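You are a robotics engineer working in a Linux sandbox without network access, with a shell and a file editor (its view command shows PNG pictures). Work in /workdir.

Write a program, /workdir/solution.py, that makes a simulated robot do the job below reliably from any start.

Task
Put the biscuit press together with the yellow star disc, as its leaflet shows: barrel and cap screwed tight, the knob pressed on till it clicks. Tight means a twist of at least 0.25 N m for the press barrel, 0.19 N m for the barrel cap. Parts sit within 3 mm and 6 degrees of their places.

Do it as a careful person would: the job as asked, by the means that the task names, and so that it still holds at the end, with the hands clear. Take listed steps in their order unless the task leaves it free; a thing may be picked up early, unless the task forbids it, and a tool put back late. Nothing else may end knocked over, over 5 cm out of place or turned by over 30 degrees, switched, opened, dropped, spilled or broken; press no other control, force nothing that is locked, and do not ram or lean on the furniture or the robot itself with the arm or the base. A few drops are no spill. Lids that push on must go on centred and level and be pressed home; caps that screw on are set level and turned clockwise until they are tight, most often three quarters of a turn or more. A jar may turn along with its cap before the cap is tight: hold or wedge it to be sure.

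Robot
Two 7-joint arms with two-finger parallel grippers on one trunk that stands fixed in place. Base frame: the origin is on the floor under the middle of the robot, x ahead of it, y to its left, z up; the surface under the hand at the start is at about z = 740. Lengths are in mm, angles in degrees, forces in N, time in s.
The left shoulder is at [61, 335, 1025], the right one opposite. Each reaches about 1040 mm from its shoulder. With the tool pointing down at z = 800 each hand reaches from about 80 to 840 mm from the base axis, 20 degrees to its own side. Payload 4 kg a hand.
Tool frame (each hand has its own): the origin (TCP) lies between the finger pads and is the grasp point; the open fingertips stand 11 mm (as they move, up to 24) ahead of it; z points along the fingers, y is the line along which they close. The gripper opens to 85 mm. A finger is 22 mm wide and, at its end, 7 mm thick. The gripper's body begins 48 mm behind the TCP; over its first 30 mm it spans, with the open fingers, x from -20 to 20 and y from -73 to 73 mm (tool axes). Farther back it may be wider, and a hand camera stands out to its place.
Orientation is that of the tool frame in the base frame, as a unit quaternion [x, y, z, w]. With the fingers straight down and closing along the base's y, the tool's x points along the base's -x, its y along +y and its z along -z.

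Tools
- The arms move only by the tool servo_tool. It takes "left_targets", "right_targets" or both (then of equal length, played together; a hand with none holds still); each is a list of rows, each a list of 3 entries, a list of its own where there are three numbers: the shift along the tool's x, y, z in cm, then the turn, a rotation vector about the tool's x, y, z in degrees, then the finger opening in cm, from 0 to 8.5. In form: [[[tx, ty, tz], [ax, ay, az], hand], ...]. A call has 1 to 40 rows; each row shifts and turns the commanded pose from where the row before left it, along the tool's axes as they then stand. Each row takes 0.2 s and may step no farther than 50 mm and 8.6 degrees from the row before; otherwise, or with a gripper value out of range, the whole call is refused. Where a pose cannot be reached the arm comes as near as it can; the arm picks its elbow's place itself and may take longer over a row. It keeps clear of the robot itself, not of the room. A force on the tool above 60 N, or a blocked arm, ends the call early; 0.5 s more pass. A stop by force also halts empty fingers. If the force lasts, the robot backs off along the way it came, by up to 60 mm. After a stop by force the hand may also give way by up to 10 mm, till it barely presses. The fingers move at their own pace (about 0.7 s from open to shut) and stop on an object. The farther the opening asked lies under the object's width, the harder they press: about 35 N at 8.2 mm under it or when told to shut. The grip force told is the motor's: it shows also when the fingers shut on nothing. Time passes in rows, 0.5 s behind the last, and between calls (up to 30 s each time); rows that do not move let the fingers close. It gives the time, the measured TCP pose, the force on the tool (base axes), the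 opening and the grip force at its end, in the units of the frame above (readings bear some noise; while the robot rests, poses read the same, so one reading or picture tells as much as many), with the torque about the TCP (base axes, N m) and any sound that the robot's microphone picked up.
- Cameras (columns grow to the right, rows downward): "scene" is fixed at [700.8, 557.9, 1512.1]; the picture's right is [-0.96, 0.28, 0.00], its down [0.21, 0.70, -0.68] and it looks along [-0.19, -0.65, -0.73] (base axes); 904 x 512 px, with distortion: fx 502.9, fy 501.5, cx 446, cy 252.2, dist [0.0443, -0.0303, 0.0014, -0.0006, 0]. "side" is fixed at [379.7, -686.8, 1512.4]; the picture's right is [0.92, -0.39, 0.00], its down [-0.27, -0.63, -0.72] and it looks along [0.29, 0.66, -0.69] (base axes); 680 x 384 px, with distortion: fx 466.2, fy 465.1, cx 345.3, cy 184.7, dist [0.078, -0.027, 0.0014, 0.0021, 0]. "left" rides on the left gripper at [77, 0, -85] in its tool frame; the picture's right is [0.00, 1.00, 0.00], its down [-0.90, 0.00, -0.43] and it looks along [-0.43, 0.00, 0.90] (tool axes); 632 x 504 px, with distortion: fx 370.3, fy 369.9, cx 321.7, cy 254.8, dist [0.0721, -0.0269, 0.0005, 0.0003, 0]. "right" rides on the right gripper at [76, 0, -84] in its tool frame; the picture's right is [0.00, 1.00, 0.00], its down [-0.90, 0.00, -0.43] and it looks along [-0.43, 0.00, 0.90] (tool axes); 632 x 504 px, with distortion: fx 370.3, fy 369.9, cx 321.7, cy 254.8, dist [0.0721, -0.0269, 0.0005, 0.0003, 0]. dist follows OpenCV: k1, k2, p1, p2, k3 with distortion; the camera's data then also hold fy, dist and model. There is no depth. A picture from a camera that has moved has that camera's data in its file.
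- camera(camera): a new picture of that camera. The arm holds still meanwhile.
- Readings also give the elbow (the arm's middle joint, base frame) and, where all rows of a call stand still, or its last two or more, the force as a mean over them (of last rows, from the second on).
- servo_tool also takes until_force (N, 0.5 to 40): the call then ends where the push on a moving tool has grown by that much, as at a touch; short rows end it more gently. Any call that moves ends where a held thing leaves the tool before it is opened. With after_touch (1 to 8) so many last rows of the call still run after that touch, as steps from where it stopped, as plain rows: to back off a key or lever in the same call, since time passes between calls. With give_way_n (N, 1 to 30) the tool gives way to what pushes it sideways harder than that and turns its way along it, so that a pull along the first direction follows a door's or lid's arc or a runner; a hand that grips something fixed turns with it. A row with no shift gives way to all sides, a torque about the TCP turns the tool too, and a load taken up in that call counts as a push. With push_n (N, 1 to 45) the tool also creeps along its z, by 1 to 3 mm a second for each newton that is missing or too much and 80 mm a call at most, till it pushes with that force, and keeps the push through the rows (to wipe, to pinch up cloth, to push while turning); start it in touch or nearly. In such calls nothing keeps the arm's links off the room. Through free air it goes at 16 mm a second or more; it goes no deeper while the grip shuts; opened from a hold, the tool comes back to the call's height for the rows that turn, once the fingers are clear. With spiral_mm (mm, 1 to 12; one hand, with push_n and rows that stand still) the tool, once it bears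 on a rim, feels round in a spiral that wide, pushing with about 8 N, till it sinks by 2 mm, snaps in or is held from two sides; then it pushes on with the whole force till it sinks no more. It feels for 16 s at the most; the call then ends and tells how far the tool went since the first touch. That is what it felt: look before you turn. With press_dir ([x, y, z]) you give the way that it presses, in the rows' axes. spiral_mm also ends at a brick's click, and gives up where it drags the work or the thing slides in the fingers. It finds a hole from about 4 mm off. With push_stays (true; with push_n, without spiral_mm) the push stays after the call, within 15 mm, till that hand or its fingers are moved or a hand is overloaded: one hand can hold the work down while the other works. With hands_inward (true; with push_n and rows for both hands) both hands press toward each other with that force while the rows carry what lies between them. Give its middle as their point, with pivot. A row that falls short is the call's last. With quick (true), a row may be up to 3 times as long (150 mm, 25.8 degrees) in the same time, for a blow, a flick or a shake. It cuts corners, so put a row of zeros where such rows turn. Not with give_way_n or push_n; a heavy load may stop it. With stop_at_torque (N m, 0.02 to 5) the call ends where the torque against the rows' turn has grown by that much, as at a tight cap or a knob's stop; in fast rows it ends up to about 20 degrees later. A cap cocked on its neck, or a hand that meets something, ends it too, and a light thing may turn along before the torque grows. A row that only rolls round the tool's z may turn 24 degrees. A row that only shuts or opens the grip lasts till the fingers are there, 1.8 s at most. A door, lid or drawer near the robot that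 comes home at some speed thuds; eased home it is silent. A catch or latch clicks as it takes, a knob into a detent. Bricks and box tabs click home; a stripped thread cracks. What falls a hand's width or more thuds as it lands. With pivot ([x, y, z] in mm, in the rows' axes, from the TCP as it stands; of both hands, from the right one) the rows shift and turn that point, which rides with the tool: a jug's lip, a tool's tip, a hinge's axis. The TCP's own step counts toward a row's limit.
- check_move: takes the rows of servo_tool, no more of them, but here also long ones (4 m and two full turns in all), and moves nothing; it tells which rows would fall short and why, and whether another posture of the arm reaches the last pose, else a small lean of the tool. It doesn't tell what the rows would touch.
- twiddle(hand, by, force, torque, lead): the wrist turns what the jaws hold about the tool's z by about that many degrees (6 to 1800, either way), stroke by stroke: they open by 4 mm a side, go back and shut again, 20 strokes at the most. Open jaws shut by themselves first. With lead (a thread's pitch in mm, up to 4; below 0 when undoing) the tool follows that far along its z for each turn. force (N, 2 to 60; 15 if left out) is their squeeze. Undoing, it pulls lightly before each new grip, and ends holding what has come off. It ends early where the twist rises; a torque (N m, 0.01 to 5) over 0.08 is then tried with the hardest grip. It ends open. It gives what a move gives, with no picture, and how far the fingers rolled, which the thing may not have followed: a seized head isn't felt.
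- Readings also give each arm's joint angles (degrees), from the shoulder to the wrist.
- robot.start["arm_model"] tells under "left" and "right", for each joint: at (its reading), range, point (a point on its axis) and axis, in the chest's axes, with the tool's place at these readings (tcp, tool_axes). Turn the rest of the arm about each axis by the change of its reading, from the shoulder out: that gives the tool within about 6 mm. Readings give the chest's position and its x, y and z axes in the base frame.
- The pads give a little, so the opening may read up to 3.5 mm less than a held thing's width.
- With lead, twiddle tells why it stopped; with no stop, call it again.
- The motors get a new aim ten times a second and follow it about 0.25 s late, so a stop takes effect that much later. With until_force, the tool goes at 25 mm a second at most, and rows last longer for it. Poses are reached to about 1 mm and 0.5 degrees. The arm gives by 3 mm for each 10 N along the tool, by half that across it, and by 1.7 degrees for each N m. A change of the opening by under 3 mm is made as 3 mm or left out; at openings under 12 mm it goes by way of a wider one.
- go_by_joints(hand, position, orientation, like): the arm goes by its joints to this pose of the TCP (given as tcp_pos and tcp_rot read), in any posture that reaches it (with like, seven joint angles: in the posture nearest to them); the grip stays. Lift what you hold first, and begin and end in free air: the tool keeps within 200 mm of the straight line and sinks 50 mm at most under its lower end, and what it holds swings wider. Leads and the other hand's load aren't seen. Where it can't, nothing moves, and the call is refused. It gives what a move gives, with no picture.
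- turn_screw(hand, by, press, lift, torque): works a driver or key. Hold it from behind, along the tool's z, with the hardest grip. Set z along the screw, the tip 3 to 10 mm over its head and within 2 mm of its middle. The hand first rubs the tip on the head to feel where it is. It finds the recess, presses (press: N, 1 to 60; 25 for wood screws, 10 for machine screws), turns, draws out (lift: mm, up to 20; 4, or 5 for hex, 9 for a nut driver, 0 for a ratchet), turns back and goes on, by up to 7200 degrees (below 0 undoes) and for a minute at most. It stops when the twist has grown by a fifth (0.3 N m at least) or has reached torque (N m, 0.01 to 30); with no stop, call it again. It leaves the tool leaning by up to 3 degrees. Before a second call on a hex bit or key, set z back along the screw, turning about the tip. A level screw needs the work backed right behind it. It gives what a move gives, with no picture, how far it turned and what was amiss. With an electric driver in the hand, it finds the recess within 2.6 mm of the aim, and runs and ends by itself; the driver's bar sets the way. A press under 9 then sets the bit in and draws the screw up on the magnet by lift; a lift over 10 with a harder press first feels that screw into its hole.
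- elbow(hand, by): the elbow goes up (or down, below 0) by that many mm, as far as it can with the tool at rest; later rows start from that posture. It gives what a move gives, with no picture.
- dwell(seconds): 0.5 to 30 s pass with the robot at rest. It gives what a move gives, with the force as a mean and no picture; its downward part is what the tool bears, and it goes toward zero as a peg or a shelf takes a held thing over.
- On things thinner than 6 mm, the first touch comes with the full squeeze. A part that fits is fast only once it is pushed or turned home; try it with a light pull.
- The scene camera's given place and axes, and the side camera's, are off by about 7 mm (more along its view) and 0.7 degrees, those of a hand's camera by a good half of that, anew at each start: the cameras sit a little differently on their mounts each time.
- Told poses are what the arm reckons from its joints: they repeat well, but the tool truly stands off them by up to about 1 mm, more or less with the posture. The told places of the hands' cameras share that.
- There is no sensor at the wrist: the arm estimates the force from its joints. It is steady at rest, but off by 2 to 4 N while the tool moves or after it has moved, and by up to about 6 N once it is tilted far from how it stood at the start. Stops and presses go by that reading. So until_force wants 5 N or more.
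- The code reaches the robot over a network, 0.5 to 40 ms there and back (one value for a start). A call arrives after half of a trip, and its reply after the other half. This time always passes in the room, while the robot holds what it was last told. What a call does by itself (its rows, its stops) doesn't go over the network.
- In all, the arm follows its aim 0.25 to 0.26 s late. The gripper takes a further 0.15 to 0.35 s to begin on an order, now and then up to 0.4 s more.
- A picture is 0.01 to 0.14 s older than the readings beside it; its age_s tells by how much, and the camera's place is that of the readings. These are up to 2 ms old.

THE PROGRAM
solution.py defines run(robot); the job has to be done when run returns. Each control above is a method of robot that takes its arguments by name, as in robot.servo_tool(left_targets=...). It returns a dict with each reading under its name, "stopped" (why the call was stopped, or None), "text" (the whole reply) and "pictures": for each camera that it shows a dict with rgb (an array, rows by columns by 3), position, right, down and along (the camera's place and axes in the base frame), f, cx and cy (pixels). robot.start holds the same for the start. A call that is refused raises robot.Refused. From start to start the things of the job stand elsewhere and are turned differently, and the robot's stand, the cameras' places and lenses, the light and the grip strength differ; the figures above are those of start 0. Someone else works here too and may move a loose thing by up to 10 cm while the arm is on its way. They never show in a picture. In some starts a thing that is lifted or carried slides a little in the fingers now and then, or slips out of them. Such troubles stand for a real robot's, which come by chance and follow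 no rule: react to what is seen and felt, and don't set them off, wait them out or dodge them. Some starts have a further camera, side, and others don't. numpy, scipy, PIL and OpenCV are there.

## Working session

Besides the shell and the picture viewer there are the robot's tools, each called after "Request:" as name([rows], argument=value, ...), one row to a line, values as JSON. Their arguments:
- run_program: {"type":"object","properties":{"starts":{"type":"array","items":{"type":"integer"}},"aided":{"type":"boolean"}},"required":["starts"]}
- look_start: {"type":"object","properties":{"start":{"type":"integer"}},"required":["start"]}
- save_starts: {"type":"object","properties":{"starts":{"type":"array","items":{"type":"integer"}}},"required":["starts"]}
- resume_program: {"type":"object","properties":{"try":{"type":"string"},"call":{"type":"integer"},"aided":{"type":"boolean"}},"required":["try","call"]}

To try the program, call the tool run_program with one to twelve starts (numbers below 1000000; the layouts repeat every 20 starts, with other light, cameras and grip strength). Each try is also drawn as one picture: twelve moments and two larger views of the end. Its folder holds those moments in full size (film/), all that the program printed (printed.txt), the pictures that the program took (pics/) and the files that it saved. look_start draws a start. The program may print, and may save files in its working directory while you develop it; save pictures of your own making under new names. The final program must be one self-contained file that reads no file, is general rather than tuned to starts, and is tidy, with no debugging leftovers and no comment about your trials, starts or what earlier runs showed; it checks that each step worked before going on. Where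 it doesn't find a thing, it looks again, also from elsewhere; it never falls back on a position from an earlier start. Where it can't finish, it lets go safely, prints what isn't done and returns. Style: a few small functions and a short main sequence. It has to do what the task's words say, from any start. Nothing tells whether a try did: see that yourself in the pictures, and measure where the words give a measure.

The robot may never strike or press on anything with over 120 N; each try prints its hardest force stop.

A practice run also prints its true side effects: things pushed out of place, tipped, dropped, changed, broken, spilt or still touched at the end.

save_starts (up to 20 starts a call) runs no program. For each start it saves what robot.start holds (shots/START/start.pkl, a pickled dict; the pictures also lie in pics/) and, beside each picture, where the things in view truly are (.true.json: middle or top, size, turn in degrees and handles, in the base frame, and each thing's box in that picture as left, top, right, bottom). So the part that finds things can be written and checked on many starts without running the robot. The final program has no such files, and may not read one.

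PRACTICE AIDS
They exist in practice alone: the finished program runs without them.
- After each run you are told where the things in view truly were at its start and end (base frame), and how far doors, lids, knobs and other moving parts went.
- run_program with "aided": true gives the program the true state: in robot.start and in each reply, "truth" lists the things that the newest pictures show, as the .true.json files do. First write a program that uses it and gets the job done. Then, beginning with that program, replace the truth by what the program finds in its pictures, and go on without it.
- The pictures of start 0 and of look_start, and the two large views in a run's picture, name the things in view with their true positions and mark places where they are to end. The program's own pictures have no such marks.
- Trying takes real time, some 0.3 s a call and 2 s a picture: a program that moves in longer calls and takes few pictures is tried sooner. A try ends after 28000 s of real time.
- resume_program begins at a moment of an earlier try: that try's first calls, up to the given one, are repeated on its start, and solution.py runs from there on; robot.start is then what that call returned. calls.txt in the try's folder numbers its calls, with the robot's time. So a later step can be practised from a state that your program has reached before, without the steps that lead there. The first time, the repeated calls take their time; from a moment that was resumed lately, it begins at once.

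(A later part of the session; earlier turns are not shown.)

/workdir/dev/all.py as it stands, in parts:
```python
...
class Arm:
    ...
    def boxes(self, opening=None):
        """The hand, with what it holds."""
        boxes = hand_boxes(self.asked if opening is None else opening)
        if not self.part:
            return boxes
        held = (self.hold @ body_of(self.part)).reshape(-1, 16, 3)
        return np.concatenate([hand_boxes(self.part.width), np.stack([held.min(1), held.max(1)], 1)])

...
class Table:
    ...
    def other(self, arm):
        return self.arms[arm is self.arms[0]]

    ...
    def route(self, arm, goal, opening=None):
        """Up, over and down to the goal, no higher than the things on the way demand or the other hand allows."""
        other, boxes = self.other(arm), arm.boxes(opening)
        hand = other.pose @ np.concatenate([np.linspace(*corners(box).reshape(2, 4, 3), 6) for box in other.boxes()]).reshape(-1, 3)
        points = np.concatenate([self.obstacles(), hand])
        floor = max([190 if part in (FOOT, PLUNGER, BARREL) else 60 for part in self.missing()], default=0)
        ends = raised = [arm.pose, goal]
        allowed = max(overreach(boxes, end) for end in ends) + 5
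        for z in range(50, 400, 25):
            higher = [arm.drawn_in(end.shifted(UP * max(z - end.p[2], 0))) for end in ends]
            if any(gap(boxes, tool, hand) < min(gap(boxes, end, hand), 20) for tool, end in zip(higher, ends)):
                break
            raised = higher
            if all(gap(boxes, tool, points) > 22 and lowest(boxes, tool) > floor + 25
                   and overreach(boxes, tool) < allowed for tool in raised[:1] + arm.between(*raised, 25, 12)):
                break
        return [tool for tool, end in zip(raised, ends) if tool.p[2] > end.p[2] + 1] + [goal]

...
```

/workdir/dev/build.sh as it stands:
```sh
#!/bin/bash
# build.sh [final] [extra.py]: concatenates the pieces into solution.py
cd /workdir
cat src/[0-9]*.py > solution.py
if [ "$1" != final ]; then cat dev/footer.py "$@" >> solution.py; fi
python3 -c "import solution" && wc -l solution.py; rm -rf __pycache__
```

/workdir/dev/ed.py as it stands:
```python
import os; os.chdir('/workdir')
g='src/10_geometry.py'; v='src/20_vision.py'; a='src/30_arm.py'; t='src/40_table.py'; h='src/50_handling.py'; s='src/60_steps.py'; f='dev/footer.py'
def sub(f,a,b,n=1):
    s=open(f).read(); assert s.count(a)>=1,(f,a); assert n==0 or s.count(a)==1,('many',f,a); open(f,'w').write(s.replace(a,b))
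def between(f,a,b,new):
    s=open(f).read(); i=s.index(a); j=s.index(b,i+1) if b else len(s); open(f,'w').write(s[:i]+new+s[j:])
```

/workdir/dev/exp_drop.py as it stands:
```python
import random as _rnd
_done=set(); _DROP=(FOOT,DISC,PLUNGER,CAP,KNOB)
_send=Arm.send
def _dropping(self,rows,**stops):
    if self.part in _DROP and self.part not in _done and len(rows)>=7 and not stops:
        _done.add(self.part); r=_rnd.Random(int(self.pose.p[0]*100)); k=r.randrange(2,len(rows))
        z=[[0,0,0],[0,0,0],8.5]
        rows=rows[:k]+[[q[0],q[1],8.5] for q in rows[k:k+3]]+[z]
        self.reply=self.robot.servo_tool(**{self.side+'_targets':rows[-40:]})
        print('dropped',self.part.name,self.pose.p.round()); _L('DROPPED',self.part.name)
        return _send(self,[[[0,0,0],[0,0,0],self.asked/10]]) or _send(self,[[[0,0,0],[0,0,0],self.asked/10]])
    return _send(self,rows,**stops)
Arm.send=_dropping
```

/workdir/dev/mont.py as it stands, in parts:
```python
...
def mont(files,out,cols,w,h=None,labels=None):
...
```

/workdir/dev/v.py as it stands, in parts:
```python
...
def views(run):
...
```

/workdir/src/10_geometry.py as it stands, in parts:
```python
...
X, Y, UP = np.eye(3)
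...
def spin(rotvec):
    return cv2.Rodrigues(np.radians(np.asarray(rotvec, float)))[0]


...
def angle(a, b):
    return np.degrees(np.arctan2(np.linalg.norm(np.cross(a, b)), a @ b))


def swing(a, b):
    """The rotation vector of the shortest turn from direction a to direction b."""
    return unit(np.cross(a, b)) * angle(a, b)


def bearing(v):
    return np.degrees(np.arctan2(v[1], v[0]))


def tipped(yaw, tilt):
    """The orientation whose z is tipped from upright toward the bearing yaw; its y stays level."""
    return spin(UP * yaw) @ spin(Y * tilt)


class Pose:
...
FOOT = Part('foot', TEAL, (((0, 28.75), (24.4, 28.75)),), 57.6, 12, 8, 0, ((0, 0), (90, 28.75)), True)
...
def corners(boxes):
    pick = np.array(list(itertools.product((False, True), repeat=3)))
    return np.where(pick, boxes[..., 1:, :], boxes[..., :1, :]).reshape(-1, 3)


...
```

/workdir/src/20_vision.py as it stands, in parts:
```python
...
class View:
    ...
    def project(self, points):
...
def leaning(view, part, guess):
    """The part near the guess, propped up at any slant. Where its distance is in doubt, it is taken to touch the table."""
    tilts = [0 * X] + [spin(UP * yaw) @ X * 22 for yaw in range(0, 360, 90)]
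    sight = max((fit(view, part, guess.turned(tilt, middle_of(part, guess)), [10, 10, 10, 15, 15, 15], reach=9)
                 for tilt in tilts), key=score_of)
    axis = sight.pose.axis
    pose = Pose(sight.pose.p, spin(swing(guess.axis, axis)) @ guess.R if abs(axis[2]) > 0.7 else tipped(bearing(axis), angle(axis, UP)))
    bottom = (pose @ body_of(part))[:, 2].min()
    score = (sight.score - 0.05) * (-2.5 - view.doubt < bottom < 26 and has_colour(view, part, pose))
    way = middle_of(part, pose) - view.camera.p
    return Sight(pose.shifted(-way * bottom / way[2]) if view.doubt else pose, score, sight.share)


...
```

```bash
cd /workdir/dev; export OMP_NUM_THREADS=1; python3 - <<'E'
from ed import *
sub(v,'''    axis = sight.pose.axis
    pose = Pose(sight.pose.p, spin(swing(guess.axis, axis)) @ guess.R if abs(axis[2]) > 0.7 else tipped(bearing(axis), angle(axis, UP)))
''','''    axis = sight.pose.axis
    R = spin(swing(guess.axis, axis)) @ guess.R if abs(axis[2]) > 0.7 else tipped(bearing(axis), angle(axis, UP))
    pose = Pose(sight.pose.p, R)
''')
sub(t,'''        hand = other.pose @ np.concatenate([np.linspace(*corners(box).reshape(2, 4, 3), 6) for box in other.boxes()]).reshape(-1, 3)
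''','''        hand = other.pose @ np.reshape([np.linspace(*corners(box).reshape(2, 4, 3), 6) for box in other.boxes()], (-1, 3))
''')
E
cd ..; dev/build.sh dev/exp_drop.py; cat src/[0-9]*.py | awk 'length>125' | cut -c1-170
```

```text
1521 solution.py
    inner, rim = (view.project(pose @ rings([ring])) for ring in ((30 if part.veil else 13, 15), (part.pieces[0][1][0], 26.5)))
    inner, outer = (sample(view.rgb, view.project(pose @ rings([(height_of(FOOT), r)])))[0].sum(1) + 30 for r in (21.5, 26.3))
                    rows.append([list(spin(rotvec * i / count).T @ shift / count / 10), list(rotvec / count), self.asked / 10])
            self.reply = self.robot.go_by_joints(hand=self.side, position=list(place), orientation=list(turn), like=self.AT_EASE)
    """The fingers don't fit into the foot: dips one edge of the disc in and slides it against the wall, to drop from there."""
```

Request:
run_program(starts=[158,163,164,165,166,167,168,169], aided=true)

```text
start 158: the program ran to its end; ended at 904 s after 541 calls; force stops 0; side effects: none; picture: runs/049_start158/film.png
truly, at the start (base frame, mm): biscuit press foot middle [638.0, -70.0, 752.0], turned -174.0 degrees; yellow star disc middle [589.0, -243.0, 761.0], turned 83.0 degrees; press plunger middle [460.0, 161.0, 813.0], turned 159.0 degrees; press barrel middle [525.0, -57.0, 763.0], turned -86.0 degrees; barrel cap middle [711.0, 222.0, 750.0], turned -59.0 degrees; plunger knob middle [514.0, 66.0, 754.0], turned -58.0 degrees; pink flower disc middle [511.0, -234.0, 761.0], turned 83.0 degrees; disc rest middle [589.0, -243.0, 749.0], turned 173.0 degrees; green clover disc middle [666.0, -253.0, 761.0], turned 83.0 degrees; pressing block middle [530.0, 385.0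, 752.0], turned 90.0 degrees; pressing block middle [620.0, 385.0, 752.0], turned 90.0 degrees; strainer plate middle [540.0, 490.0, 748.0], turned 90.0 degrees; thrust collar middle [705.0, 385.0, 744.0], turned 90.0 degrees; pressing plate middle [660.0, 490.0, 753.0], turned 90.0 degrees; biscuit press leaflet middle [892.0, -260.0, 873.0], turned -90.0 degrees
truly, at the end (base frame, mm): biscuit press foot middle [414.0, 1.0, 752.0], turned -165.0 degrees; yellow star disc middle [414.0, 0.0, 754.0], turned 156.0 degrees; press plunger middle [414.0, 1.0, 830.0], turned 53.0 degrees; press barrel middle [414.0, 1.0, 814.0], turned -48.0 degrees; barrel cap middle [414.0, 1.0, 872.0], turned -70.0 degrees; plunger knob middle [414.0, 1.0, 909.0], turned -49.0 degrees; strainer plate middle [540.0, 490.0, 748.0], turned 90.0 degrees; pressing block middle [530.0, 385.0, 752.0], turned 90.0 degrees; pressing block middle [620.0, 385.0, 752.0], turned 90.0 degrees; pressing plate middle [660.0, 490.0, 753.0], turned 90.0 degrees; pink flower disc middle [511.0, -234.0, 761.0], turned 83.0 degrees; thrust collar middle [705.0, 385.0, 744.0], turned 90.0 degrees; disc rest middle [589.0, -243.0, 749.0], turned 173.0 degrees; green clover disc middle [666.0, -253.0, 761.0], turned 83.0 degrees
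dropped foot [402.   0.  51.]
Trouble: the foot slipped out of the fingers.
dropped yellow disc [349. -21.  70.]
Trouble: the yellow disc slipped out of the fingers.
Trouble: the yellow disc does not lie as it did.
Trouble: the barrel slipped out of the fingers.
dropped plunger [472.  36. 305.]
Trouble: the plunger slipped out of the fingers.
dropped cap [592. 130. 130.]
Trouble: the cap slipped out of the fingers.
dropped knob [504.  54. 115.]
Trouble: the knob slipped out of the fingers.
The press is put together.
t=904 calls=541 views=78 cpu=72

start 163: the program ran to its end; ended at 840 s after 593 calls; force stops 0; side effects: none; picture: runs/049_start163/film.png
truly, at the start (base frame, mm): biscuit press foot middle [668.0, -209.0, 752.0], turned 10.0 degrees; yellow star disc middle [599.0, -376.0, 761.0], turned 71.0 degrees; press plunger middle [671.0, -125.0, 813.0], turned 48.0 degrees; press barrel middle [637.0, 103.0, 763.0], turned -17.0 degrees; barrel cap middle [756.0, -211.0, 750.0], turned 110.0 degrees; plunger knob middle [519.0, -75.0, 754.0], turned 37.0 degrees; pink flower disc middle [526.0, -350.0, 761.0], turned 71.0 degrees; disc rest middle [599.0, -376.0, 749.0], turned 161.0 degrees; green clover disc middle [673.0, -402.0, 761.0], turned 71.0 degrees; pressing block middle [580.0, 285.0, 752.0], turned 90.0 degrees; pressing block middle [670.0, 285.0, 752.0], turned 90.0 degrees
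truly, at the end (base frame, mm): biscuit press foot middle [437.0, 70.0, 752.0], turned 96.0 degrees; yellow star disc middle [436.0, 68.0, 760.0], turned 65.0 degrees; press plunger middle [671.0, -125.0, 813.0], turned 48.0 degrees; press barrel middle [637.0, 103.0, 763.0], turned -17.0 degrees; barrel cap middle [756.0, -211.0, 750.0], turned 110.0 degrees; plunger knob middle [519.0, -75.0, 754.0], turned 37.0 degrees; pink flower disc middle [526.0, -350.0, 761.0], turned 71.0 degrees; strainer plate middle [590.0, 390.0, 748.0], turned 90.0 degrees; disc rest middle [599.0, -376.0, 749.0], turned 161.0 degrees; green clover disc middle [673.0, -402.0, 761.0], turned 71.0 degrees; pressing block middle [580.0, 285.0, 752.0], turned 90.0 degrees; pressing plate middle [710.0, 390.0, 753.0], turned 90.0 degrees; pressing block middle [670.0, 285.0, 752.0], turned 90.0 degrees
dropped foot [ 583. -132.  100.]
Trouble: the foot slipped out of the fingers.
dropped yellow disc [361.  53.  98.]
Trouble: the yellow disc slipped out of the fingers.
Trouble: the yellow disc slipped out of the fingers.
Trouble: the yellow disc was caught 7 mm over its place.
Trouble: the yellow disc was caught 11 mm over its place.
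Trouble: the yellow disc was caught 8 mm over its place.
Trouble: the yellow disc was caught 6 mm over its place.
Trouble: the yellow disc was caught 9 mm over its place.
Trouble: the yellow disc was caught 8 mm over its place.
Trouble: the yellow disc was caught 9 mm over its place.
Trouble: the yellow disc was caught 6 mm over its place.
Trouble: the yellow disc was caught 6 mm over its place.
Trouble: the yellow disc was caught 10 mm over its place.
Trouble: the yellow disc was caught 9 mm over its place.
Trouble: the yellow disc was caught 8 mm over its place.
Trouble: the yellow disc was caught 8 mm over its place.
Not done: yellow disc, barrel, plunger, cap, knob.
t=840 calls=593 views=56 cpu=41

start 164: the program ran to its end; ended at 1072 s after 658 calls; force stops 0; side effects: none; picture: runs/049_start164/film.png
truly, at the start (base frame, mm): biscuit press foot middle [548.0, 57.0, 752.0], turned -12.0 degrees; yellow star disc middle [724.0, -248.0, 761.0], turned 89.0 degrees; press plunger middle [583.0, -165.0, 813.0], turned -11.0 degrees; press barrel middle [794.0, -111.0, 763.0], turned 96.0 degrees; barrel cap middle [697.0, -60.0, 750.0], turned -38.0 degrees; plunger knob middle [771.0, 233.0, 754.0], turned 5.0 degrees; pressing block middle [580.0, 385.0, 752.0], turned 90.0 degrees; pressing block middle [670.0, 385.0, 752.0], turned 90.0 degrees; pink flower disc middle [646.0, -246.0, 761.0], turned 89.0 degrees; strainer plate middle [590.0, 490.0, 748.0], turned 90.0 degrees; thrust collar middle [755.0, 385.0, 744.0], turned 90.0 degrees; disc rest middle [724.0, -248.0, 749.0], turned 179.0 degrees; pressing plate middle [710.0, 490.0, 753.0], turned 90.0 degrees; green clover disc middle [802.0, -249.0, 761.0], turned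 89.0 degrees
truly, at the end (base frame, mm): biscuit press foot middle [480.0, -5.0, 752.0], turned -15.0 degrees; yellow star disc middle [480.0, -7.0, 754.0], turned 163.0 degrees; press plunger middle [481.0, -6.0, 830.0], turned -119.0 degrees; press barrel middle [480.0, -5.0, 814.0], turned -121.0 degrees; barrel cap middle [480.0, -5.0, 872.0], turned 148.0 degrees; plunger knob middle [481.0, -6.0, 909.0], turned 100.0 degrees; strainer plate middle [590.0, 490.0, 748.0], turned 90.0 degrees; pressing block middle [580.0, 385.0, 752.0], turned 90.0 degrees; pressing block middle [670.0, 385.0, 752.0], turned 90.0 degrees; pressing plate middle [710.0, 490.0, 753.0], turned 90.0 degrees; pink flower disc middle [646.0, -249.0, 761.0], turned 90.0 degrees; thrust collar middle [755.0, 385.0, 744.0], turned 90.0 degrees
truly, parts that move: brown carton front top flap turns from 90 (shut) to 0 (open) degrees: 0 at the start, 0 to 0 on the way, 0 at the end; brown carton left top flap turns from 90 (shut) to 0 (open) degrees: 0 at the start, 0 to 0 on the way, 0 at the end; brown carton back top flap turns from 90 (shut) to 0 (open) degrees: 0 at the start, 0 to 0 on the way, 0 at the end; brown carton right top flap turns from 90 (shut) to 0 (open) degrees: -0 at the start, -0 to -0 on the way, -0 at the end
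Trouble: the fingers did not close on the yellow disc.
Trouble: the yellow disc is no longer where it was.
Trouble: the yellow disc is nowhere to be seen.
Trouble: the yellow disc does not lie as it did.
Trouble: the yellow disc slipped out of the fingers.
Trouble: the yellow disc is not seen where it was.
dropped yellow disc [545. -16.  72.]
Trouble: the yellow disc slipped out of the fingers.
Trouble: the yellow disc does not lie as it did.
dropped plunger [523. -53. 304.]
Trouble: the plunger slipped out of the fingers.
dropped cap [605. -38. 160.]
Trouble: the cap slipped out of the fingers.
Trouble: the cap does not lie as it did.
Trouble: the cap slipped out of the fingers.
dropped knob [618.  86. 173.]
Trouble: the knob slipped out of the fingers.
The press is put together.
t=1072 calls=658 views=107 cpu=88

start 165: the program ran to its end; ended at 776 s after 462 calls; force stops 0; side effects: none; picture: runs/049_start165/film.png
truly, at the start (base frame, mm): biscuit press foot middle [638.0, -73.0, 752.0], turned -77.0 degrees; yellow star disc middle [694.0, -295.0, 761.0], turned 78.0 degrees; press plunger middle [778.0, 93.0, 813.0], turned -135.0 degrees; press barrel middle [494.0, -139.0, 763.0], turned -30.0 degrees; barrel cap middle [479.0, -22.0, 750.0], turned -105.0 degrees; plunger knob middle [733.0, -197.0, 754.0], turned -58.0 degrees; pressing block middle [580.0, 335.0, 752.0], turned 90.0 degrees; pressing block middle [670.0, 335.0, 752.0], turned 90.0 degrees; pink flower disc middle [618.0, -279.0, 761.0], turned 78.0 degrees; strainer plate middle [590.0, 440.0, 748.0], turned 90.0 degrees; thrust collar middle [755.0, 335.0, 744.0], turned 90.0 degrees; disc rest middle [694.0, -295.0, 749.0], turned 168.0 degrees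; pressing plate middle [710.0, 440.0, 753.0], turned 90.0 degrees
truly, at the end (base frame, mm): biscuit press foot middle [599.0, 53.0, 752.0], turned -111.0 degrees; yellow star disc middle [599.0, 54.0, 754.0], turned -154.0 degrees; press plunger middle [600.0, 53.0, 830.0], turned 90.0 degrees; press barrel middle [599.0, 53.0, 814.0], turned 129.0 degrees; barrel cap middle [599.0, 53.0, 872.0], turned -72.0 degrees; plunger knob middle [600.0, 53.0, 909.0], turned -45.0 degrees; strainer plate middle [590.0, 440.0, 748.0], turned 90.0 degrees; pressing block middle [580.0, 335.0, 752.0], turned 90.0 degrees; pink flower disc middle [618.0, -279.0, 761.0], turned 78.0 degrees; pressing plate middle [710.0, 440.0, 753.0], turned 90.0 degrees; pressing block middle [670.0, 335.0, 752.0], turned 90.0 degrees; disc rest middle [694.0, -295.0, 749.0], turned 168.0 degrees; thrust collar middle [755.0, 335.0, 744.0], turned 90.0 degrees
truly, parts that move: brown carton back top flap turns from 90 (shut) to 0 (open) degrees: 0 at the start, 0 to 0 on the way, 0 at the end
Trouble: the foot does not lie as it did.
dropped foot [600.  40.  50.]
Trouble: the foot slipped out of the fingers.
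dropped yellow disc [ 655. -111.   74.]
Trouble: the yellow disc slipped out of the fingers.
dropped plunger [667. 121. 289.]
Trouble: the plunger slipped out of the fingers.
dropped cap [530.  16. 184.]
Trouble: the cap slipped out of the fingers.
dropped knob [583. -10. 223.]
Trouble: the knob slipped out of the fingers.
The press is put together.
t=776 calls=462 views=74 cpu=57

start 166: the program ran to its end; ended at 984 s after 589 calls; force stops 0; side effects: none; picture: runs/049_start166/film.png
truly, at the start (base frame, mm): biscuit press foot middle [609.0, 11.0, 752.0], turned 109.0 degrees; yellow star disc middle [620.0, -213.0, 761.0], turned 122.0 degrees; press plunger middle [497.0, -16.0, 813.0], turned 99.0 degrees; press barrel middle [746.0, -57.0, 763.0], turned -68.0 degrees; barrel cap middle [523.0, 157.0, 750.0], turned 176.0 degrees; plunger knob middle [630.0, -62.0, 754.0], turned -98.0 degrees; pressing block middle [530.0, 335.0, 752.0], turned 90.0 degrees; pressing block middle [620.0, 335.0, 752.0], turned 90.0 degrees; strainer plate middle [540.0, 440.0, 748.0], turned 90.0 degrees; pink flower disc middle [554.0, -254.0, 761.0], turned 122.0 degrees; thrust collar middle [705.0, 335.0, 744.0], turned 90.0 degrees; pressing plate middle [660.0, 440.0, 753.0], turned 90.0 degrees; disc rest middle [620.0, -213.0, 749.0], turned -148.0 degrees; green clover disc middle [686.0, -172.0, 761.0], turned 122.0 degrees; carton leaflet middle [886.0, 130.0, 873.0], turned 90.0 degrees
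truly, at the end (base frame, mm): biscuit press foot middle [390.0, -73.0, 752.0], turned 85.0 degrees; yellow star disc middle [390.0, -74.0, 754.0], turned -37.0 degrees; press plunger middle [390.0, -73.0, 830.0], turned 113.0 degrees; press barrel middle [390.0, -73.0, 814.0], turned -107.0 degrees; barrel cap middle [390.0, -73.0, 872.0], turned 114.0 degrees; plunger knob middle [390.0, -73.0, 909.0], turned -84.0 degrees; strainer plate middle [540.0, 440.0, 748.0], turned 90.0 degrees; pressing block middle [530.0, 335.0, 752.0], turned 90.0 degrees; pressing plate middle [660.0, 440.0, 753.0], turned 90.0 degrees; pressing block middle [620.0, 335.0, 752.0], turned 90.0 degrees; pink flower disc middle [554.0, -254.0, 761.0], turned 122.0 degrees; thrust collar middle [705.0, 335.0, 744.0], turned 90.0 degrees; disc rest middle [620.0, -213.0, 749.0], turned -148.0 degrees
dropped foot [600.  41.  51.]
Trouble: the foot slipped out of the fingers.
dropped yellow disc [468. -79.  73.]
Trouble: the yellow disc slipped out of the fingers.
Trouble: the fingers did not close on the yellow disc.
Trouble: the barrel does not meet the thread, so its other end goes down.
Trouble: the barrel is not seen where it was.
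Trouble: the barrel does not meet the thread, so its other end goes down.
dropped plunger [447. -42. 303.]
Trouble: the plunger slipped out of the fingers.
dropped cap [524. 158. 200.]
Trouble: the cap slipped out of the fingers.
dropped knob [ 446. -109.  224.]
Trouble: the knob slipped out of the fingers.
The press is put together.
t=984 calls=589 views=91 cpu=77

start 167: the program ran to its end; ended at 820 s after 597 calls; force stops 0; side effects: none; picture: runs/049_start167/film.png
truly, at the start (base frame, mm): biscuit press foot middle [646.0, 32.0, 752.0], turned -57.0 degrees; yellow star disc middle [575.0, -251.0, 761.0], turned 55.0 degrees; press plunger middle [736.0, -235.0, 813.0], turned 30.0 degrees; press barrel middle [529.0, -51.0, 763.0], turned -63.0 degrees; barrel cap middle [667.0, -97.0, 750.0], turned 63.0 degrees; plunger knob middle [748.0, 10.0, 754.0], turned -46.0 degrees; pink flower disc middle [512.0, -206.0, 761.0], turned 55.0 degrees; disc rest middle [575.0, -251.0, 749.0], turned 145.0 degrees; green clover disc middle [639.0, -296.0, 761.0], turned 55.0 degrees; pressing block middle [580.0, 335.0, 752.0], turned 90.0 degrees
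truly, at the end (base frame, mm): biscuit press foot middle [517.0, 1.0, 752.0], turned -47.0 degrees; yellow star disc middle [519.0, 2.0, 760.0], turned 133.0 degrees; press plunger middle [736.0, -235.0, 813.0], turned 30.0 degrees; press barrel middle [463.0, -92.0, 764.0], turned 30.0 degrees; barrel cap middle [667.0, -97.0, 750.0], turned 63.0 degrees; plunger knob middle [748.0, 10.0, 754.0], turned -46.0 degrees; strainer plate middle [590.0, 440.0, 748.0], turned 90.0 degrees; pressing block middle [580.0, 335.0, 752.0], turned 90.0 degrees; green clover disc middle [639.0, -296.0, 761.0], turned 55.0 degrees; pressing plate middle [710.0, 440.0, 753.0], turned 90.0 degrees; pressing block middle [670.0, 335.0, 752.0], turned 90.0 degrees; disc rest middle [575.0, -251.0, 749.0], turned 145.0 degrees; pink flower disc middle [512.0, -206.0, 761.0], turned 55.0 degrees; thrust collar middle [755.0, 335.0, 744.0], turned 90.0 degrees
dropped foot [469.  39. 100.]
Trouble: the foot slipped out of the fingers.
Trouble: the views of the foot do not agree.
dropped yellow disc [ 539. -120.  100.]
Trouble: the yellow disc slipped out of the fingers.
Trouble: the fingers did not close on the yellow disc.
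Trouble: the fingers did not close on the yellow disc.
Trouble: the yellow disc slipped out of the fingers.
Trouble: the yellow disc was caught 9 mm over its place.
Trouble: the yellow disc was caught 7 mm over its place.
Trouble: the yellow disc was caught 8 mm over its place.
Trouble: the yellow disc was caught 8 mm over its place.
Trouble: the yellow disc was caught 8 mm over its place.
Trouble: the yellow disc was caught 8 mm over its place.
Trouble: the yellow disc was caught 6 mm over its place.
Trouble: the yellow disc was caught 8 mm over its place.
Trouble: the yellow disc was caught 8 mm over its place.
Trouble: the yellow disc was caught 8 mm over its place.
Trouble: the yellow disc was caught 7 mm over its place.
Not done: yellow disc, barrel, plunger, cap, knob.
t=820 calls=597 views=63 cpu=43

start 168: the program ran to its end; ended at 783 s after 457 calls; force stops 0; side effects: none; picture: runs/049_start168/film.png
truly, at the start (base frame, mm): biscuit press foot middle [583.0, 68.0, 752.0], turned 6.0 degrees; yellow star disc middle [715.0, -209.0, 761.0], turned 107.0 degrees; press plunger middle [645.0, -14.0, 813.0], turned 159.0 degrees; press barrel middle [734.0, 23.0, 763.0], turned -91.0 degrees; barrel cap middle [512.0, -65.0, 750.0], turned 158.0 degrees; plunger knob middle [723.0, -80.0, 754.0], turned -128.0 degrees; pink flower disc middle [641.0, -232.0, 761.0], turned 107.0 degrees; pressing block middle [580.0, 435.0, 752.0], turned 90.0 degrees; disc rest middle [715.0, -209.0, 749.0], turned -163.0 degrees; pressing block middle [670.0, 435.0, 752.0], turned 90.0 degrees; green clover disc middle [790.0, -186.0, 761.0], turned 107.0 degrees; thrust collar middle [755.0, 435.0, 744.0], turned 90.0 degrees
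truly, at the end (base frame, mm): biscuit press foot middle [441.0, 56.0, 752.0], turned 35.0 degrees; yellow star disc middle [440.0, 57.0, 754.0], turned 59.0 degrees; press plunger middle [441.0, 56.0, 830.0], turned 154.0 degrees; press barrel middle [441.0, 56.0, 814.0], turned 121.0 degrees; barrel cap middle [441.0, 56.0, 872.0], turned 113.0 degrees; plunger knob middle [441.0, 56.0, 909.0], turned -78.0 degrees; pressing block middle [580.0, 435.0, 752.0], turned 90.0 degrees; strainer plate middle [590.0, 540.0, 748.0], turned 90.0 degrees; pressing block middle [670.0, 435.0, 752.0], turned 90.0 degrees; pressing plate middle [710.0, 540.0, 753.0], turned 90.0 degrees; pink flower disc middle [641.0, -232.0, 761.0], turned 107.0 degrees; thrust collar middle [755.0, 435.0, 744.0], turned 90.0 degrees
truly, parts that move: brown carton front top flap turns from 90 (shut) to 0 (open) degrees: 0 at the start, 0 to 0 on the way, 0 at the end
dropped foot [460.  61.  51.]
Trouble: the foot slipped out of the fingers.
dropped yellow disc [ 702. -193.  199.]
Trouble: the yellow disc slipped out of the fingers.
Trouble: the barrel slipped out of the fingers.
dropped plunger [500.  18. 304.]
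Trouble: the plunger slipped out of the fingers.
dropped cap [512. -66. 200.]
Trouble: the cap slipped out of the fingers.
dropped knob [630. -30. 137.]
Trouble: the knob slipped out of the fingers.
The press is put together.
t=783 calls=457 views=74 cpu=68

start 169: the program ran to its end; ended at 1053 s after 624 calls; force stops 0; side effects: none; picture: runs/049_start169/film.png
truly, at the start (base frame, mm): biscuit press foot middle [739.0, 148.0, 752.0], turned 110.0 degrees; yellow star disc middle [596.0, -280.0, 761.0], turned 77.0 degrees; press plunger middle [772.0, -140.0, 813.0], turned -14.0 degrees; press barrel middle [679.0, -17.0, 763.0], turned 60.0 degrees; barrel cap middle [539.0, 118.0, 750.0], turned -151.0 degrees; plunger knob middle [531.0, 32.0, 754.0], turned 149.0 degrees; pressing block middle [580.0, 335.0, 752.0], turned 90.0 degrees; pressing block middle [670.0, 335.0, 752.0], turned 90.0 degrees; strainer plate middle [590.0, 440.0, 748.0], turned 90.0 degrees; pink flower disc middle [520.0, -262.0, 761.0], turned 77.0 degrees; pressing plate middle [710.0, 440.0, 753.0], turned 90.0 degrees; thrust collar middle [755.0, 335.0, 744.0], turned 90.0 degrees; disc rest middle [596.0, -280.0, 749.0], turned 167.0 degrees; green clover disc middle [672.0, -298.0, 761.0], turned 77.0 degrees
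truly, at the end (base frame, mm): biscuit press foot middle [400.0, -12.0, 752.0], turned 84.0 degrees; yellow star disc middle [400.0, -13.0, 754.0], turned 171.0 degrees; press plunger middle [399.0, -13.0, 830.0], turned -77.0 degrees; press barrel middle [400.0, -12.0, 814.0], turned -110.0 degrees; barrel cap middle [400.0, -12.0, 872.0], turned -115.0 degrees; plunger knob middle [399.0, -13.0, 909.0], turned -170.0 degrees; strainer plate middle [590.0, 440.0, 748.0], turned 90.0 degrees; pressing block middle [580.0, 335.0, 752.0], turned 90.0 degrees; pink flower disc middle [519.0, -265.0, 761.0], turned 78.0 degrees; disc rest middle [595.0, -283.0, 749.0], turned 168.0 degrees; pressing plate middle [710.0, 440.0, 753.0], turned 90.0 degrees; pressing block middle [670.0, 335.0, 752.0], turned 90.0 degrees; green clover disc middle [672.0, -299.0, 761.0], turned 78.0 degrees; thrust collar middle [755.0, 335.0, 744.0], turned 90.0 degrees
truly, parts that move: brown carton front top flap turns from 90 (shut) to 0 (open) degrees: 0 at the start, 0 to 0 on the way, 0 at the end
Trouble: the foot does not lie as it did.
Trouble: the foot does not lie as it did.
dropped foot [400. -40.  74.]
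Trouble: the foot slipped out of the fingers.
dropped yellow disc [ 522. -171.   74.]
Trouble: the yellow disc slipped out of the fingers.
Trouble: the fingers did not close on the yellow disc.
Trouble: the fingers did not close on the yellow disc.
Trouble: the yellow disc slipped out of the fingers.
Trouble: the barrel does not meet the thread, so its other end goes down.
dropped plunger [450.  36. 303.]
Trouble: the plunger slipped out of the fingers.
dropped cap [455. -50. 210.]
Trouble: the cap slipped out of the fingers.
dropped knob [477.  13. 194.]
Trouble: the knob slipped out of the fingers.
Trouble: the knob does not lie as it did.
The press is put together.
t=1053 calls=624 views=98 cpu=103
```

```bash
cd /workdir; n=$(grep -n 'DROPPED yellow' runs/049_start163/log.txt | cut -d: -f1); tail -n +$n runs/049_start163/log.txt | sed -e 's/stopped in row \([0-9]*\) (\(left\|right\) hand): force lies on the row.s line, as far along as the tool got/STOP \1/' -e 's/  */ /g' -e 's/ J \[[^]]*\] ez [0-9]*//' | head -95 | cut -c1-230
```

```text
 186.4 c100 DROPPED yellow disc
 188.0 c101 . R servo 1 [360.9 53.2 98.9] yaw -120 lean 7.8 w 37.1 F [0.4, 0.3, 0.3] 
 188.0 c101 TROUBLE in insert the yellow disc slipped out of the fingers
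 188.0 c101 > withdraw 
 188.0 c101 = lose LOST yellow disc [359.5 50.6 0. ]
 189.3 c102 . R servo 1 [360.9 53.1 98.9] yaw -120 lean 7.8 w 51.2 F [0.5, 0.3, 0.3] 
 190.1 c103 . R servo 1 [360.9 53.2 98.9] yaw -120 lean 7.8 w 51.2 F [0.4, 0.2, 0.3] 
 191.6 c104 . R servo 5 [364.8 61.2 163.4] yaw -120 lean 7.8 w 51.2 F [0.0, 1.1, 0.0] 
 191.6 c104 > survey 
 191.6 c105 = choose look over the table price 2 of 111/111
 193.3 c106 . R servo 5 [365.6 82. 300.3] yaw -100 lean 0.1 w 85.1 F [-0.6, 0.3, 0.1] 
 193.3 c107 view 24 right
 193.3 c108 = choose look over the table price 6 of 65/65
 196.9 c109 . R servo 12 [ 634.1 -209.2 301.3] yaw -100 lean 0.3 w 85.1 F [-0.1, 0.3, 0.3] 
 196.9 c110 view 25 right
 200.3 c111 . R servo 11 [ 441.3 -500.9 276.6] yaw -120 lean 0.4 w 85.1 F [0.6, 0.8, 0.7] 
 200.3 c112 = choose look over the table price 6 of 109/109
 203.7 c113 . L servo 14 [371.8 14.2 299.2] yaw 100 lean 0.5 w 85.1 F [1.3, -0.3, -0.6] 
 204.9 c114 . L elbow 0 {'by': 300} [371.6 13.9 299. ] yaw 100 lean 0.5 w 85.1 F [0.4, -1.2, -0.7] left hand out of reach, approached as far as the arm can: row 1
 204.9 c115 view 26 left
 204.9 c115 = survey knob [515.8 -77. 0. ] ax [0. 0. 1.]; barrel [703.3 84.4 23.4] ax [-1. 0.3 0. ]; plunger [ 671.2 -125.3 0. ] ax [0. 0. 1.]; cap [ 756.5 -211.2 0. ] ax [0. 0. 1.]; foot [413.6 19.4 0. ] ax [0. 0. 1.]; yellow dis
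 204.9 c115 > fit_part yellow disc
 204.9 c115 > place_foot 
 204.9 c115 > insert yellow disc
 204.9 c115 > pick yellow disc
 204.9 c116 = choose take the yellow disc price 22 of 241/504
 208.6 c117 . L servo 10 [368.7 37. 76.6] yaw 160 lean 15.7 w 62.4 F [-1.8, -2.9, 1.5] 
 208.6 c118 view 27 left
 208.6 c118 = see yellow disc [363. 38.9 -0. ] score 1.00 share 0.67 err [-2. -1.1 0.2] true [365.0, 40.0, 742.0] tilt 0 yaw 122.0
 209.8 c119 . L servo 2 [367.5 36.7 50.2] yaw 160 lean 16.1 w 62.4 F [-1.0, -0.6, 3.3] 
 211.7 c120 . L servo 7 {'until_force': 10} [368.5 37.8 20.8] yaw 160 lean 16.1 w 62.4 F [-2.0, 1.5, 2.7] 
 212.7 c121 . L servo 2 [367.8 37.2 21.9] yaw 160 lean 16.1 w 62.4 F [-0.8, 0.1, 1.7] 
 212.7 c122 view 28 left
 212.7 c122 = see yellow disc [361.7 39.5 -0. ] score 0.96 share 0.50 err [-3.3 -0.5 0.2] true [365.0, 40.0, 742.0] tilt 0 yaw 122.0
 215.0 c123 . L servo 1 [368.6 36.6 23.8] yaw 160 lean 15.9 w 46.4 F [-2.4, 0.2, 6.5] 
 215.7 c124 . L servo 1 [368.7 36.6 23.8] yaw 160 lean 15.9 w 46.4 F [-2.4, 0.1, 7.9] 
 216.8 c125 . L servo 3 [368.3 37. 46.9] yaw 160 lean 15.9 w 46.4 F [-2.5, 0.3, 0.8] 
 216.8 c126 = choose bring the yellow disc to the press price 18 of 34/48
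 220.4 c127 . L servo 14 [355.5 -15.6 73.7] yaw 105 lean 15.9 w 46.4 F [-1.6, -0.5, 3.1] 
 220.4 c128 view 29 left
 220.4 c128 > measure_hold 
 220.4 c128 = measure_hold yellow disc moved [ 1.9 -0.8 0.8] (underside [ 1.9 -0.8 0.8]) turned [-0.2 -0.2 0. ] scores 0.85 err [-2.1 0.5 -1.2] true [355.0, -10.0, 792.0] tilt 0 yaw 68.0
 220.4 c128 = see foot [413.8 18.8 0. ] score 0.96 share 0.91 err [-2.2 -1.2 0.2] true [416.0, 20.0, 752.0] tilt 0 yaw 97.0
 221.7 c129 . L servo 3 [414.9 12.8 61.7] yaw 105 lean 15.9 w 46.4 F [-2.2, -0.4, 2.0] 
 222.8 c130 . L servo 4 [413.8 15.6 62.5] yaw 105 lean 2.6 w 35.2 F [-0.9, -1.3, 0.9] stopped in row 4 (left hand): the held thing left the tool; the commanded pose is now the measured one
 222.8 c130 TROUBLE in insert the yellow disc slipped out of the fingers
 222.8 c130 > withdraw 
 224.0 c131 . L servo 1 [414. 15.8 62.5] yaw 105 lean 2.6 w 49.3 F [-1.2, -1.5, 0.8] 
 224.7 c132 . L servo 1 [413.9 15.9 62.4] yaw 105 lean 2.6 w 49.3 F [-1.1, -1.6, 0.6] 
 226.2 c133 . L servo 5 [412.6 18.7 127.2] yaw 105 lean 2.6 w 49.3 F [-2.4, 0.0, -1.9] 
 226.2 c133 > fit_part yellow disc
 226.2 c133 > place_foot 
 226.2 c133 > feel_top yellow disc
 226.2 c134 = choose feel the press price 9 of 43/48
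 228.9 c135 . L servo 10 [413.3 18.5 88.1] yaw 165 lean 0.3 w 60.2 F [-0.6, -0.8, 1.2] 
 228.9 c136 view 30 left
 228.9 c136 = see foot [410.8 18.4 0. ] score 1.00 share 1.00 err [-1.2 -1.6 0.2] true [412.0, 20.0, 752.0] tilt 0 yaw 95.0
 230.5 c137 . L servo 2 [411.1 18.4 75.1] yaw 165 lean 0.3 w 0.0 F [-0.3, -2.4, 0.0] 
 231.2 c138 . L servo 1 [411.1 18.4 75.2] yaw 165 lean 0.3 w 0.0 F [-0.4, -2.6, -0.1] 
 232.0 c139 . L servo 1 [411.1 18.4 75.1] yaw 165 lean 0.3 w 0.0 F [-0.3, -2.5, 0.0] 
 236.8 c140 . L servo 28 {'until_force': 6} [411.3 18.9 47.6] yaw 165 lean 0.4 w 0.0 F [-1.1, -1.2, 2.6] STOP 21
 238.1 c141 . L servo 10 {'until_force': 6} [411.4 18.6 47.7] yaw 165 lean 0.3 w 0.0 F [-1.4, -1.7, 1.8] STOP 4
 239.4 c142 . L servo 4 [411.1 18.4 95.3] yaw 165 lean 0.3 w 0.0 F [-1.2, -1.7, -0.2] 
 239.4 c142 = feel_top 6.9
 239.4 c142 > centre yellow disc
 239.4 c143 = choose centre the yellow disc price 12 of 43/48
 241.0 c144 . L servo 2 [410.5 18.2 97.6] yaw 165 lean 0.1 w 66.9 F [0.4, 0.2, -0.1] 
 241.0 c145 view 31 left
 241.0 c145 = see foot [410.7 18. 0. ] score 1.00 share 1.00 err [-1.3 -1. 0.2] true [412.0, 19.0, 752.0] tilt 0 yaw 95.0
 244.0 c146 . L servo 12 {'until_force': 10} [410.9 18.3 46.6] yaw 165 lean 0.0 w 66.6 F [-1.1, -0.2, 2.4] 
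 245.0 c147 . L servo 2 [411. 18.1 46.9] yaw 165 lean 0.0 w 66.6 F [-1.2, -0.2, 2.3] 
 246.3 c148 . L servo 1 [411. 18. 47.] yaw 165 lean 0.0 w 41.6 F [-1.0, -1.3, 1.8] 
 247.1 c149 . L servo 1 [411. 18. 47.] yaw 165 lean 0.0 w 41.6 F [-1.1, -1.3, 1.7] 
 248.2 c150 . L servo 1 [411. 18.1 47. ] yaw 165 lean 0.0 w 66.9 F [-1.0, -0.9, 1.5] 
 248.9 c151 . L servo 1 [411. 18. 47.] yaw 165 lean 0.0 w 66.9 F [-1.1, -0.9, 1.6] 
 251.3 c152 . L servo 9 {'until_force': 10} [410.9 18.4 47.5] yaw -135 lean 0.2 w 66.9 F [-1.1, -1.6, -1.1] 
 252.4 c153 . L servo 1 [411. 18.3 47.7] yaw -135 lean 0.2 w 41.6 F [-1.1, -1.2, -1.4] 
 253.1 c154 . L servo 1 [411. 18.3 47.7] yaw -135 lean 0.2 w 41.6 F [-1.1, -1.1, -1.4] 
 254.3 c155 . L servo 1 [410.9 18.4 47.6] yaw -135 lean 0.2 w 66.9 F [-1.3, -0.7, -1.7] 
 255.0 c156 . L servo 1 [411. 18.3 47.7] yaw -135 lean 0.2 w 66.9 F [-1.4, -0.6, -1.9] 
 259.0 c157 . L servo 17 {'until_force': 10} [410.7 18.5 47.3] yaw 105 lean 0.2 w 66.9 F [-0.6, -2.6, 0.6] 
 260.1 c158 . L servo 1 [410.6 18.5 47.3] yaw 105 lean 0.2 w 41.9 F [-0.7, -2.5, 0.8] 
 260.8 c159 . L servo 1 [410.7 18.5 47.3] yaw 105 lean 0.2 w 41.9 F [-0.7, -2.5, 0.8] 
 262.2 c160 . L servo 1 [410.7 18.4 47.3] yaw 105 lean 0.2 w 66.9 F [-0.5, -2.4, 0.8] 
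 262.9 c161 . L servo 1 [410.6 18.4 47.3] yaw 105 lean 0.2 w 66.9 F [-0.5, -2.5, 0.8] 
 264.2 c162 . L servo 4 [410.7 18.2 97.6] yaw 105 lean 0.2 w 66.9 F [-1.6, -1.6, -1.6] 
 264.2 c162 TROUBLE in fit_part the yellow disc was caught 7 mm over its place
 264.2 c162 > withdraw 
 265.4 c163 . L servo 1 [410.7 18.2 97.5] yaw 105 lean 0.2 w 80.6 F [-1.5, -1.6, -1.4] 
 266.1 c164 . L servo 1 [410.7 18.2 97.5] yaw 105 lean 0.2 w 80.6 F [-1.6, -1.6, -1.5] 
 267.7 c165 . L servo 5 [410.3 18.5 162.5] yaw 105 lean 0.2 w 80.6 F [-0.8, -1.1, -0.3] 
 267.7 c165 > fit_part yellow disc
 267.7 c165 > place_foot 
 267.7 c165 > feel_top yellow disc
 267.7 c166 = choose feel the press price 10 of 43/48
```

```bash
cd /workdir/dev; export OMP_NUM_THREADS=1; python3 - <<'E'
from v import *
ims=[];lab=[]
for run,ns in (('049_start163',(30,32,34,36,40,44)),('049_start167',None)):
    V=views(run)
    if ns is None: ns=[n for n,v in enumerate(V) if 'yellow disc' in v.e['fitted']][:12:2]
    for n in ns:
        v=V[n]; c=v.project(v.places[FOOT].p+UP*18).astype(int)
        im=cv2.getRectSubPix(v.raw,(160,160),(float(c[0]),float(c[1])))
        ims.append(cv2.resize(im,(320,320),interpolation=cv2.INTER_CUBIC)); lab.append(n)
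        print(run,n,[(t['centre'],t['tilt'],t['yaw']) for t in v.e['truth'] if t['name'] in('yellow star disc','biscuit press foot')])
mont.mont(ims,'/workdir/dev/m1.png',6,320,320,lab)
E
cd ..; grep -n -B12 -A2 'the yellow disc slipped' runs/049_start167/log.txt | tail -18 | sed -e 's/  */ /g' -e 's/ J \[[^]]*\] ez [0-9]*//' | cut -c1-230
```

```text
049_start163 30 [([412.0, 20.0, 752.0], 0, 95.0), ([411.0, 17.0, 760.0], 29, 59.0)]
049_start163 32 [([413.0, 23.0, 752.0], 0, 95.0), ([412.0, 20.0, 760.0], 28, 60.0)]
049_start163 34 [([414.0, 25.0, 752.0], 0, 95.0), ([413.0, 23.0, 760.0], 25, 60.0)]
049_start163 36 [([416.0, 29.0, 752.0], 0, 96.0), ([415.0, 27.0, 760.0], 25, 61.0)]
049_start163 40 [([420.0, 38.0, 752.0], 0, 96.0), ([419.0, 36.0, 760.0], 24, 62.0)]
049_start163 44 [([425.0, 49.0, 752.0], 0, 96.0), ([424.0, 46.0, 760.0], 24, 63.0)]
049_start167 41 [([546.0, 21.0, 752.0], 0, -49.0), ([548.0, 22.0, 760.0], 18, 139.0)]
049_start167 43 [([545.0, 19.0, 752.0], 0, -48.0), ([546.0, 20.0, 760.0], 18, 138.0)]
049_start167 45 [([543.0, 16.0, 752.0], 0, -48.0), ([545.0, 18.0, 760.0], 18, 138.0)]
049_start167 47 [([539.0, 14.0, 752.0], 0, -48.0), ([541.0, 15.0, 760.0], 18, 136.0)]
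049_start167 49 [([536.0, 12.0, 752.0], 0, -50.0), ([538.0, 13.0, 760.0], 18, 135.0)]
049_start167 51 [([533.0, 10.0, 752.0], 0, -49.0), ([534.0, 11.0, 760.0], 18, 133.0)]
198- 219.3 c137 > withdraw 
199- 219.3 c137 = lose LOST yellow disc [ 535.7 -120.4 0. ]
--
262- 268.9 c176 = see yellow disc [ 556.1 -164.5 -0. ] score 0.96 share 1.00 err [1.1 0.5 0.2] true [555.0, -165.0, 742.0] tilt 0 yaw 96.0
263- 270.8 c177 . R servo 1 [ 555.4 -169.3 24.1] yaw -100 lean 15.7 w 46.3 F [-1.8, -0.3, 3.1] 
264- 271.5 c178 . R servo 1 [ 555.5 -169.3 24.1] yaw -100 lean 15.7 w 46.3 F [-1.7, -0.3, 3.2] 
265- 272.7 c179 . R servo 3 [ 555.1 -169.4 47.3] yaw -100 lean 15.8 w 46.3 F [-0.6, -0.8, -1.5] 
266- 272.7 c180 = choose bring the yellow disc to the press price 26 of 30/48
267- 275.9 c181 . R servo 12 [626.8 4.9 74.3] yaw -60 lean 15.9 w 46.3 F [-0.7, -1.3, -0.5] 
268- 277.6 c182 . R elbow 0 {'by': 300} [626.1 4.9 74.6] yaw -60 lean 15.9 w 46.3 F [-0.7, -0.7, 0.5] right hand out of reach, approached as far as the arm can: row 1
269- 277.6 c183 view 40 right
270- 277.6 c183 > measure_hold 
271- 277.6 c183 = measure_hold yellow disc moved [-1.7 0.1 0.4] (underside [-1.6 0.1 0.4]) turned [-0.1 0.6 -0. ] scores 0.81 err [ 1.4 0.7 -0.6] true [623.0, 8.0, 793.0] tilt 0 yaw 136.0
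272- 277.6 c183 = see foot [543.8 17. 0. ] score 1.00 share 1.00 err [ 0.8 -0. 0.2] true [543.0, 17.0, 752.0] tilt 0 yaw -49.0
273- 279.1 c184 . R servo 4 [545.3 14. 61.9] yaw -60 lean 15.1 w 35.1 F [-0.3, -1.4, 0.7] stopped in row 4 (right hand): the held thing left the tool; the commanded pose is now the measured one
274: 279.1 c184 TROUBLE in insert the yellow disc slipped out of the fingers
275- 279.1 c184 > withdraw 
276- 280.4 c185 . R servo 1 [545.4 14.1 62. ] yaw -60 lean 15.1 w 49.1 F [-0.4, -1.4, 1.1] 
```

View /workdir/dev/m1.png

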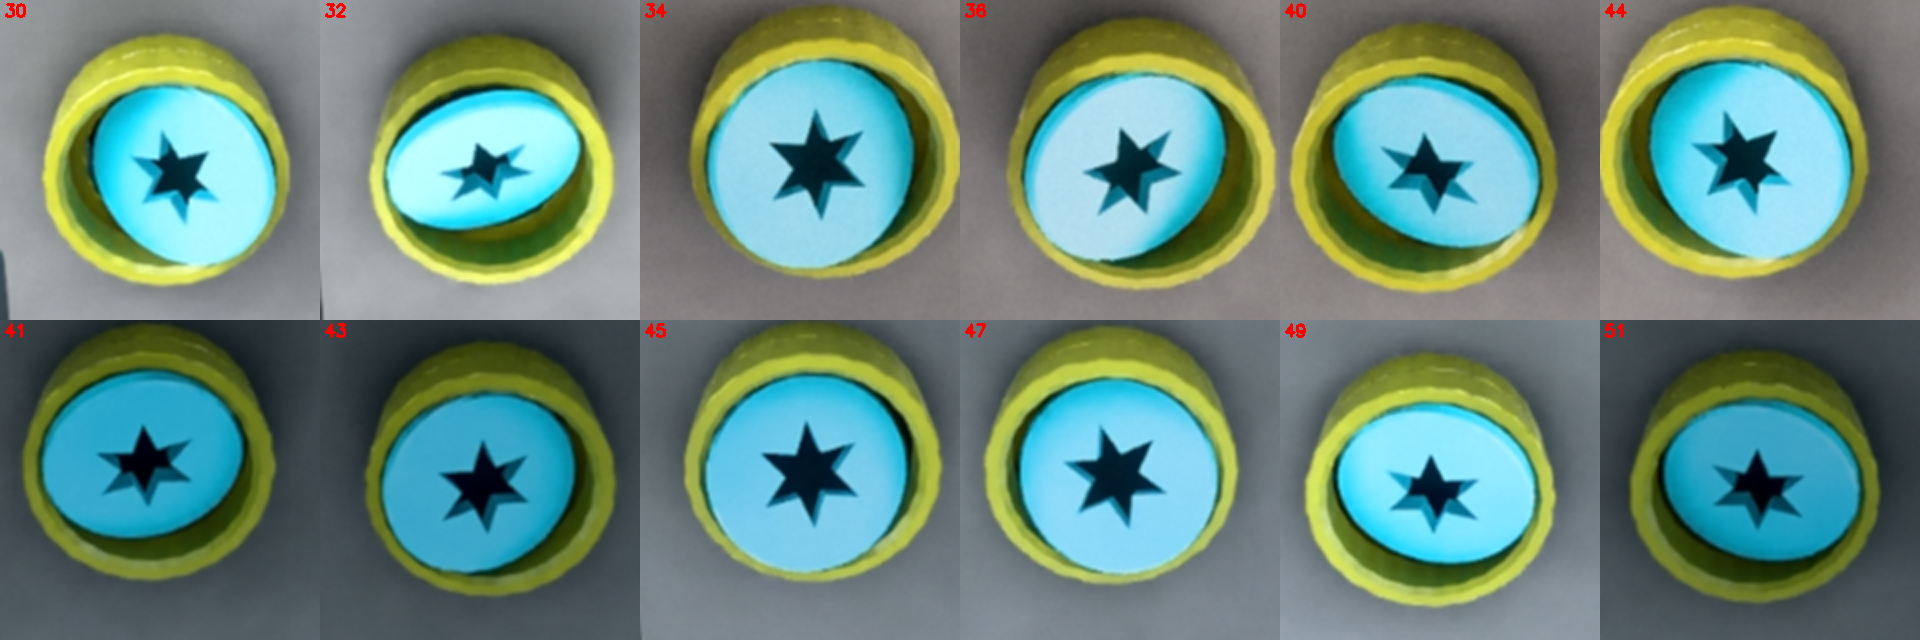

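```bash
cd /workdir; ls dev | tr '\n' ' '; echo; sed -n '140,146p' runs/049_start163/calls.txt | cut -c1-200; grep -n 'feel_top [0-9]' runs/049_start167/log.txt | head -2; grep -n 'camera_error_from\|feel_table' runs/049_start163/log.txt runs/049_start167/log.txt | cut -c1-200; cat dev/exp_flip.py; grep -l resume dev/*.py
```

```text
all.py build.sh cam.py data.py data2.py ed.py exp.py exp_drop.py exp_flip.py fk.py footer.py hops.py layouts.py lg.sh lib0.py load.py m1.png m2.png m3.png mont.py s1.txt shape.py shape2.py shape3.py sum.py t1.py t10.py t11.py t12.py t13.py t14.py t15.py t16.py t17.py t18.py t19.py t2.py t20.py t21.py t22.py t23.py t24.py t25.py t26.py t27.py t28.py t3.py t4.py t5.py t6.py t7.py t8.py t9.py v.py v0.py 
140 236.8 s servo_tool
141 238.1 s servo_tool
142 239.4 s servo_tool
143 239.5 s check_move
144 241.0 s servo_tool
145 241.0 s camera
146 244.0 s servo_tool
293: 298.1 c197    = feel_top 8.9
335: 338.7 c230    = feel_top 6.6
runs/049_start163/log.txt:20:  53.4 c15  > feel_table left
runs/049_start163/log.txt:26:  68.4 c20  > feel_table right
runs/049_start163/log.txt:107: 152.1 c77    = camera_error_from [-5.2 -1.5 -5.1] [0.24, 0.08, 0.24] foot [413.9  19.2   0. ] res 0.56
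runs/049_start163/log.txt:127: 172.2 c89    = camera_error_from [ 0.5 -2.   8.2] [0.03, 0.04, -0.27] foot [416.3  20.8   0. ] res 0.54
runs/049_start167/log.txt:16:  33.4 c11  > feel_table left
runs/049_start167/log.txt:21:  43.8 c15  > feel_table right
runs/049_start167/log.txt:109: 140.8 c79    = camera_error_from [-0.5 -3.2 -1.8] [-0.14, 0.21, 0.17] foot [476.2  29.    0. ] res 3.66
runs/049_start167/log.txt:157: 186.7 c113    = camera_error_from [-0.6 -3.2 -1.9] [-0.14, 0.2, 0.34] foot [541.6  16.3   0. ] res 0.48
runs/049_start167/log.txt:177: 206.4 c125    = camera_error_from [-2.8  1.5 -3.3] [0.18, -0.07, 0.2] foot [543.6  17.1   0. ] res 0.46
_pf=place_foot; _flipped=[]
def place_foot(table):
    if not _flipped:
        _flipped.append(1); table.places[FOOT]=end_for_end(FOOT,table.places[FOOT]); print('turning the foot over on purpose')
    return _pf(table)
_fp=fit_part
def fit_part(table,part):
    if part is BARREL: raise KeyboardInterrupt_('enough')
    return _fp(table,part)
class KeyboardInterrupt_(Exception): pass
```

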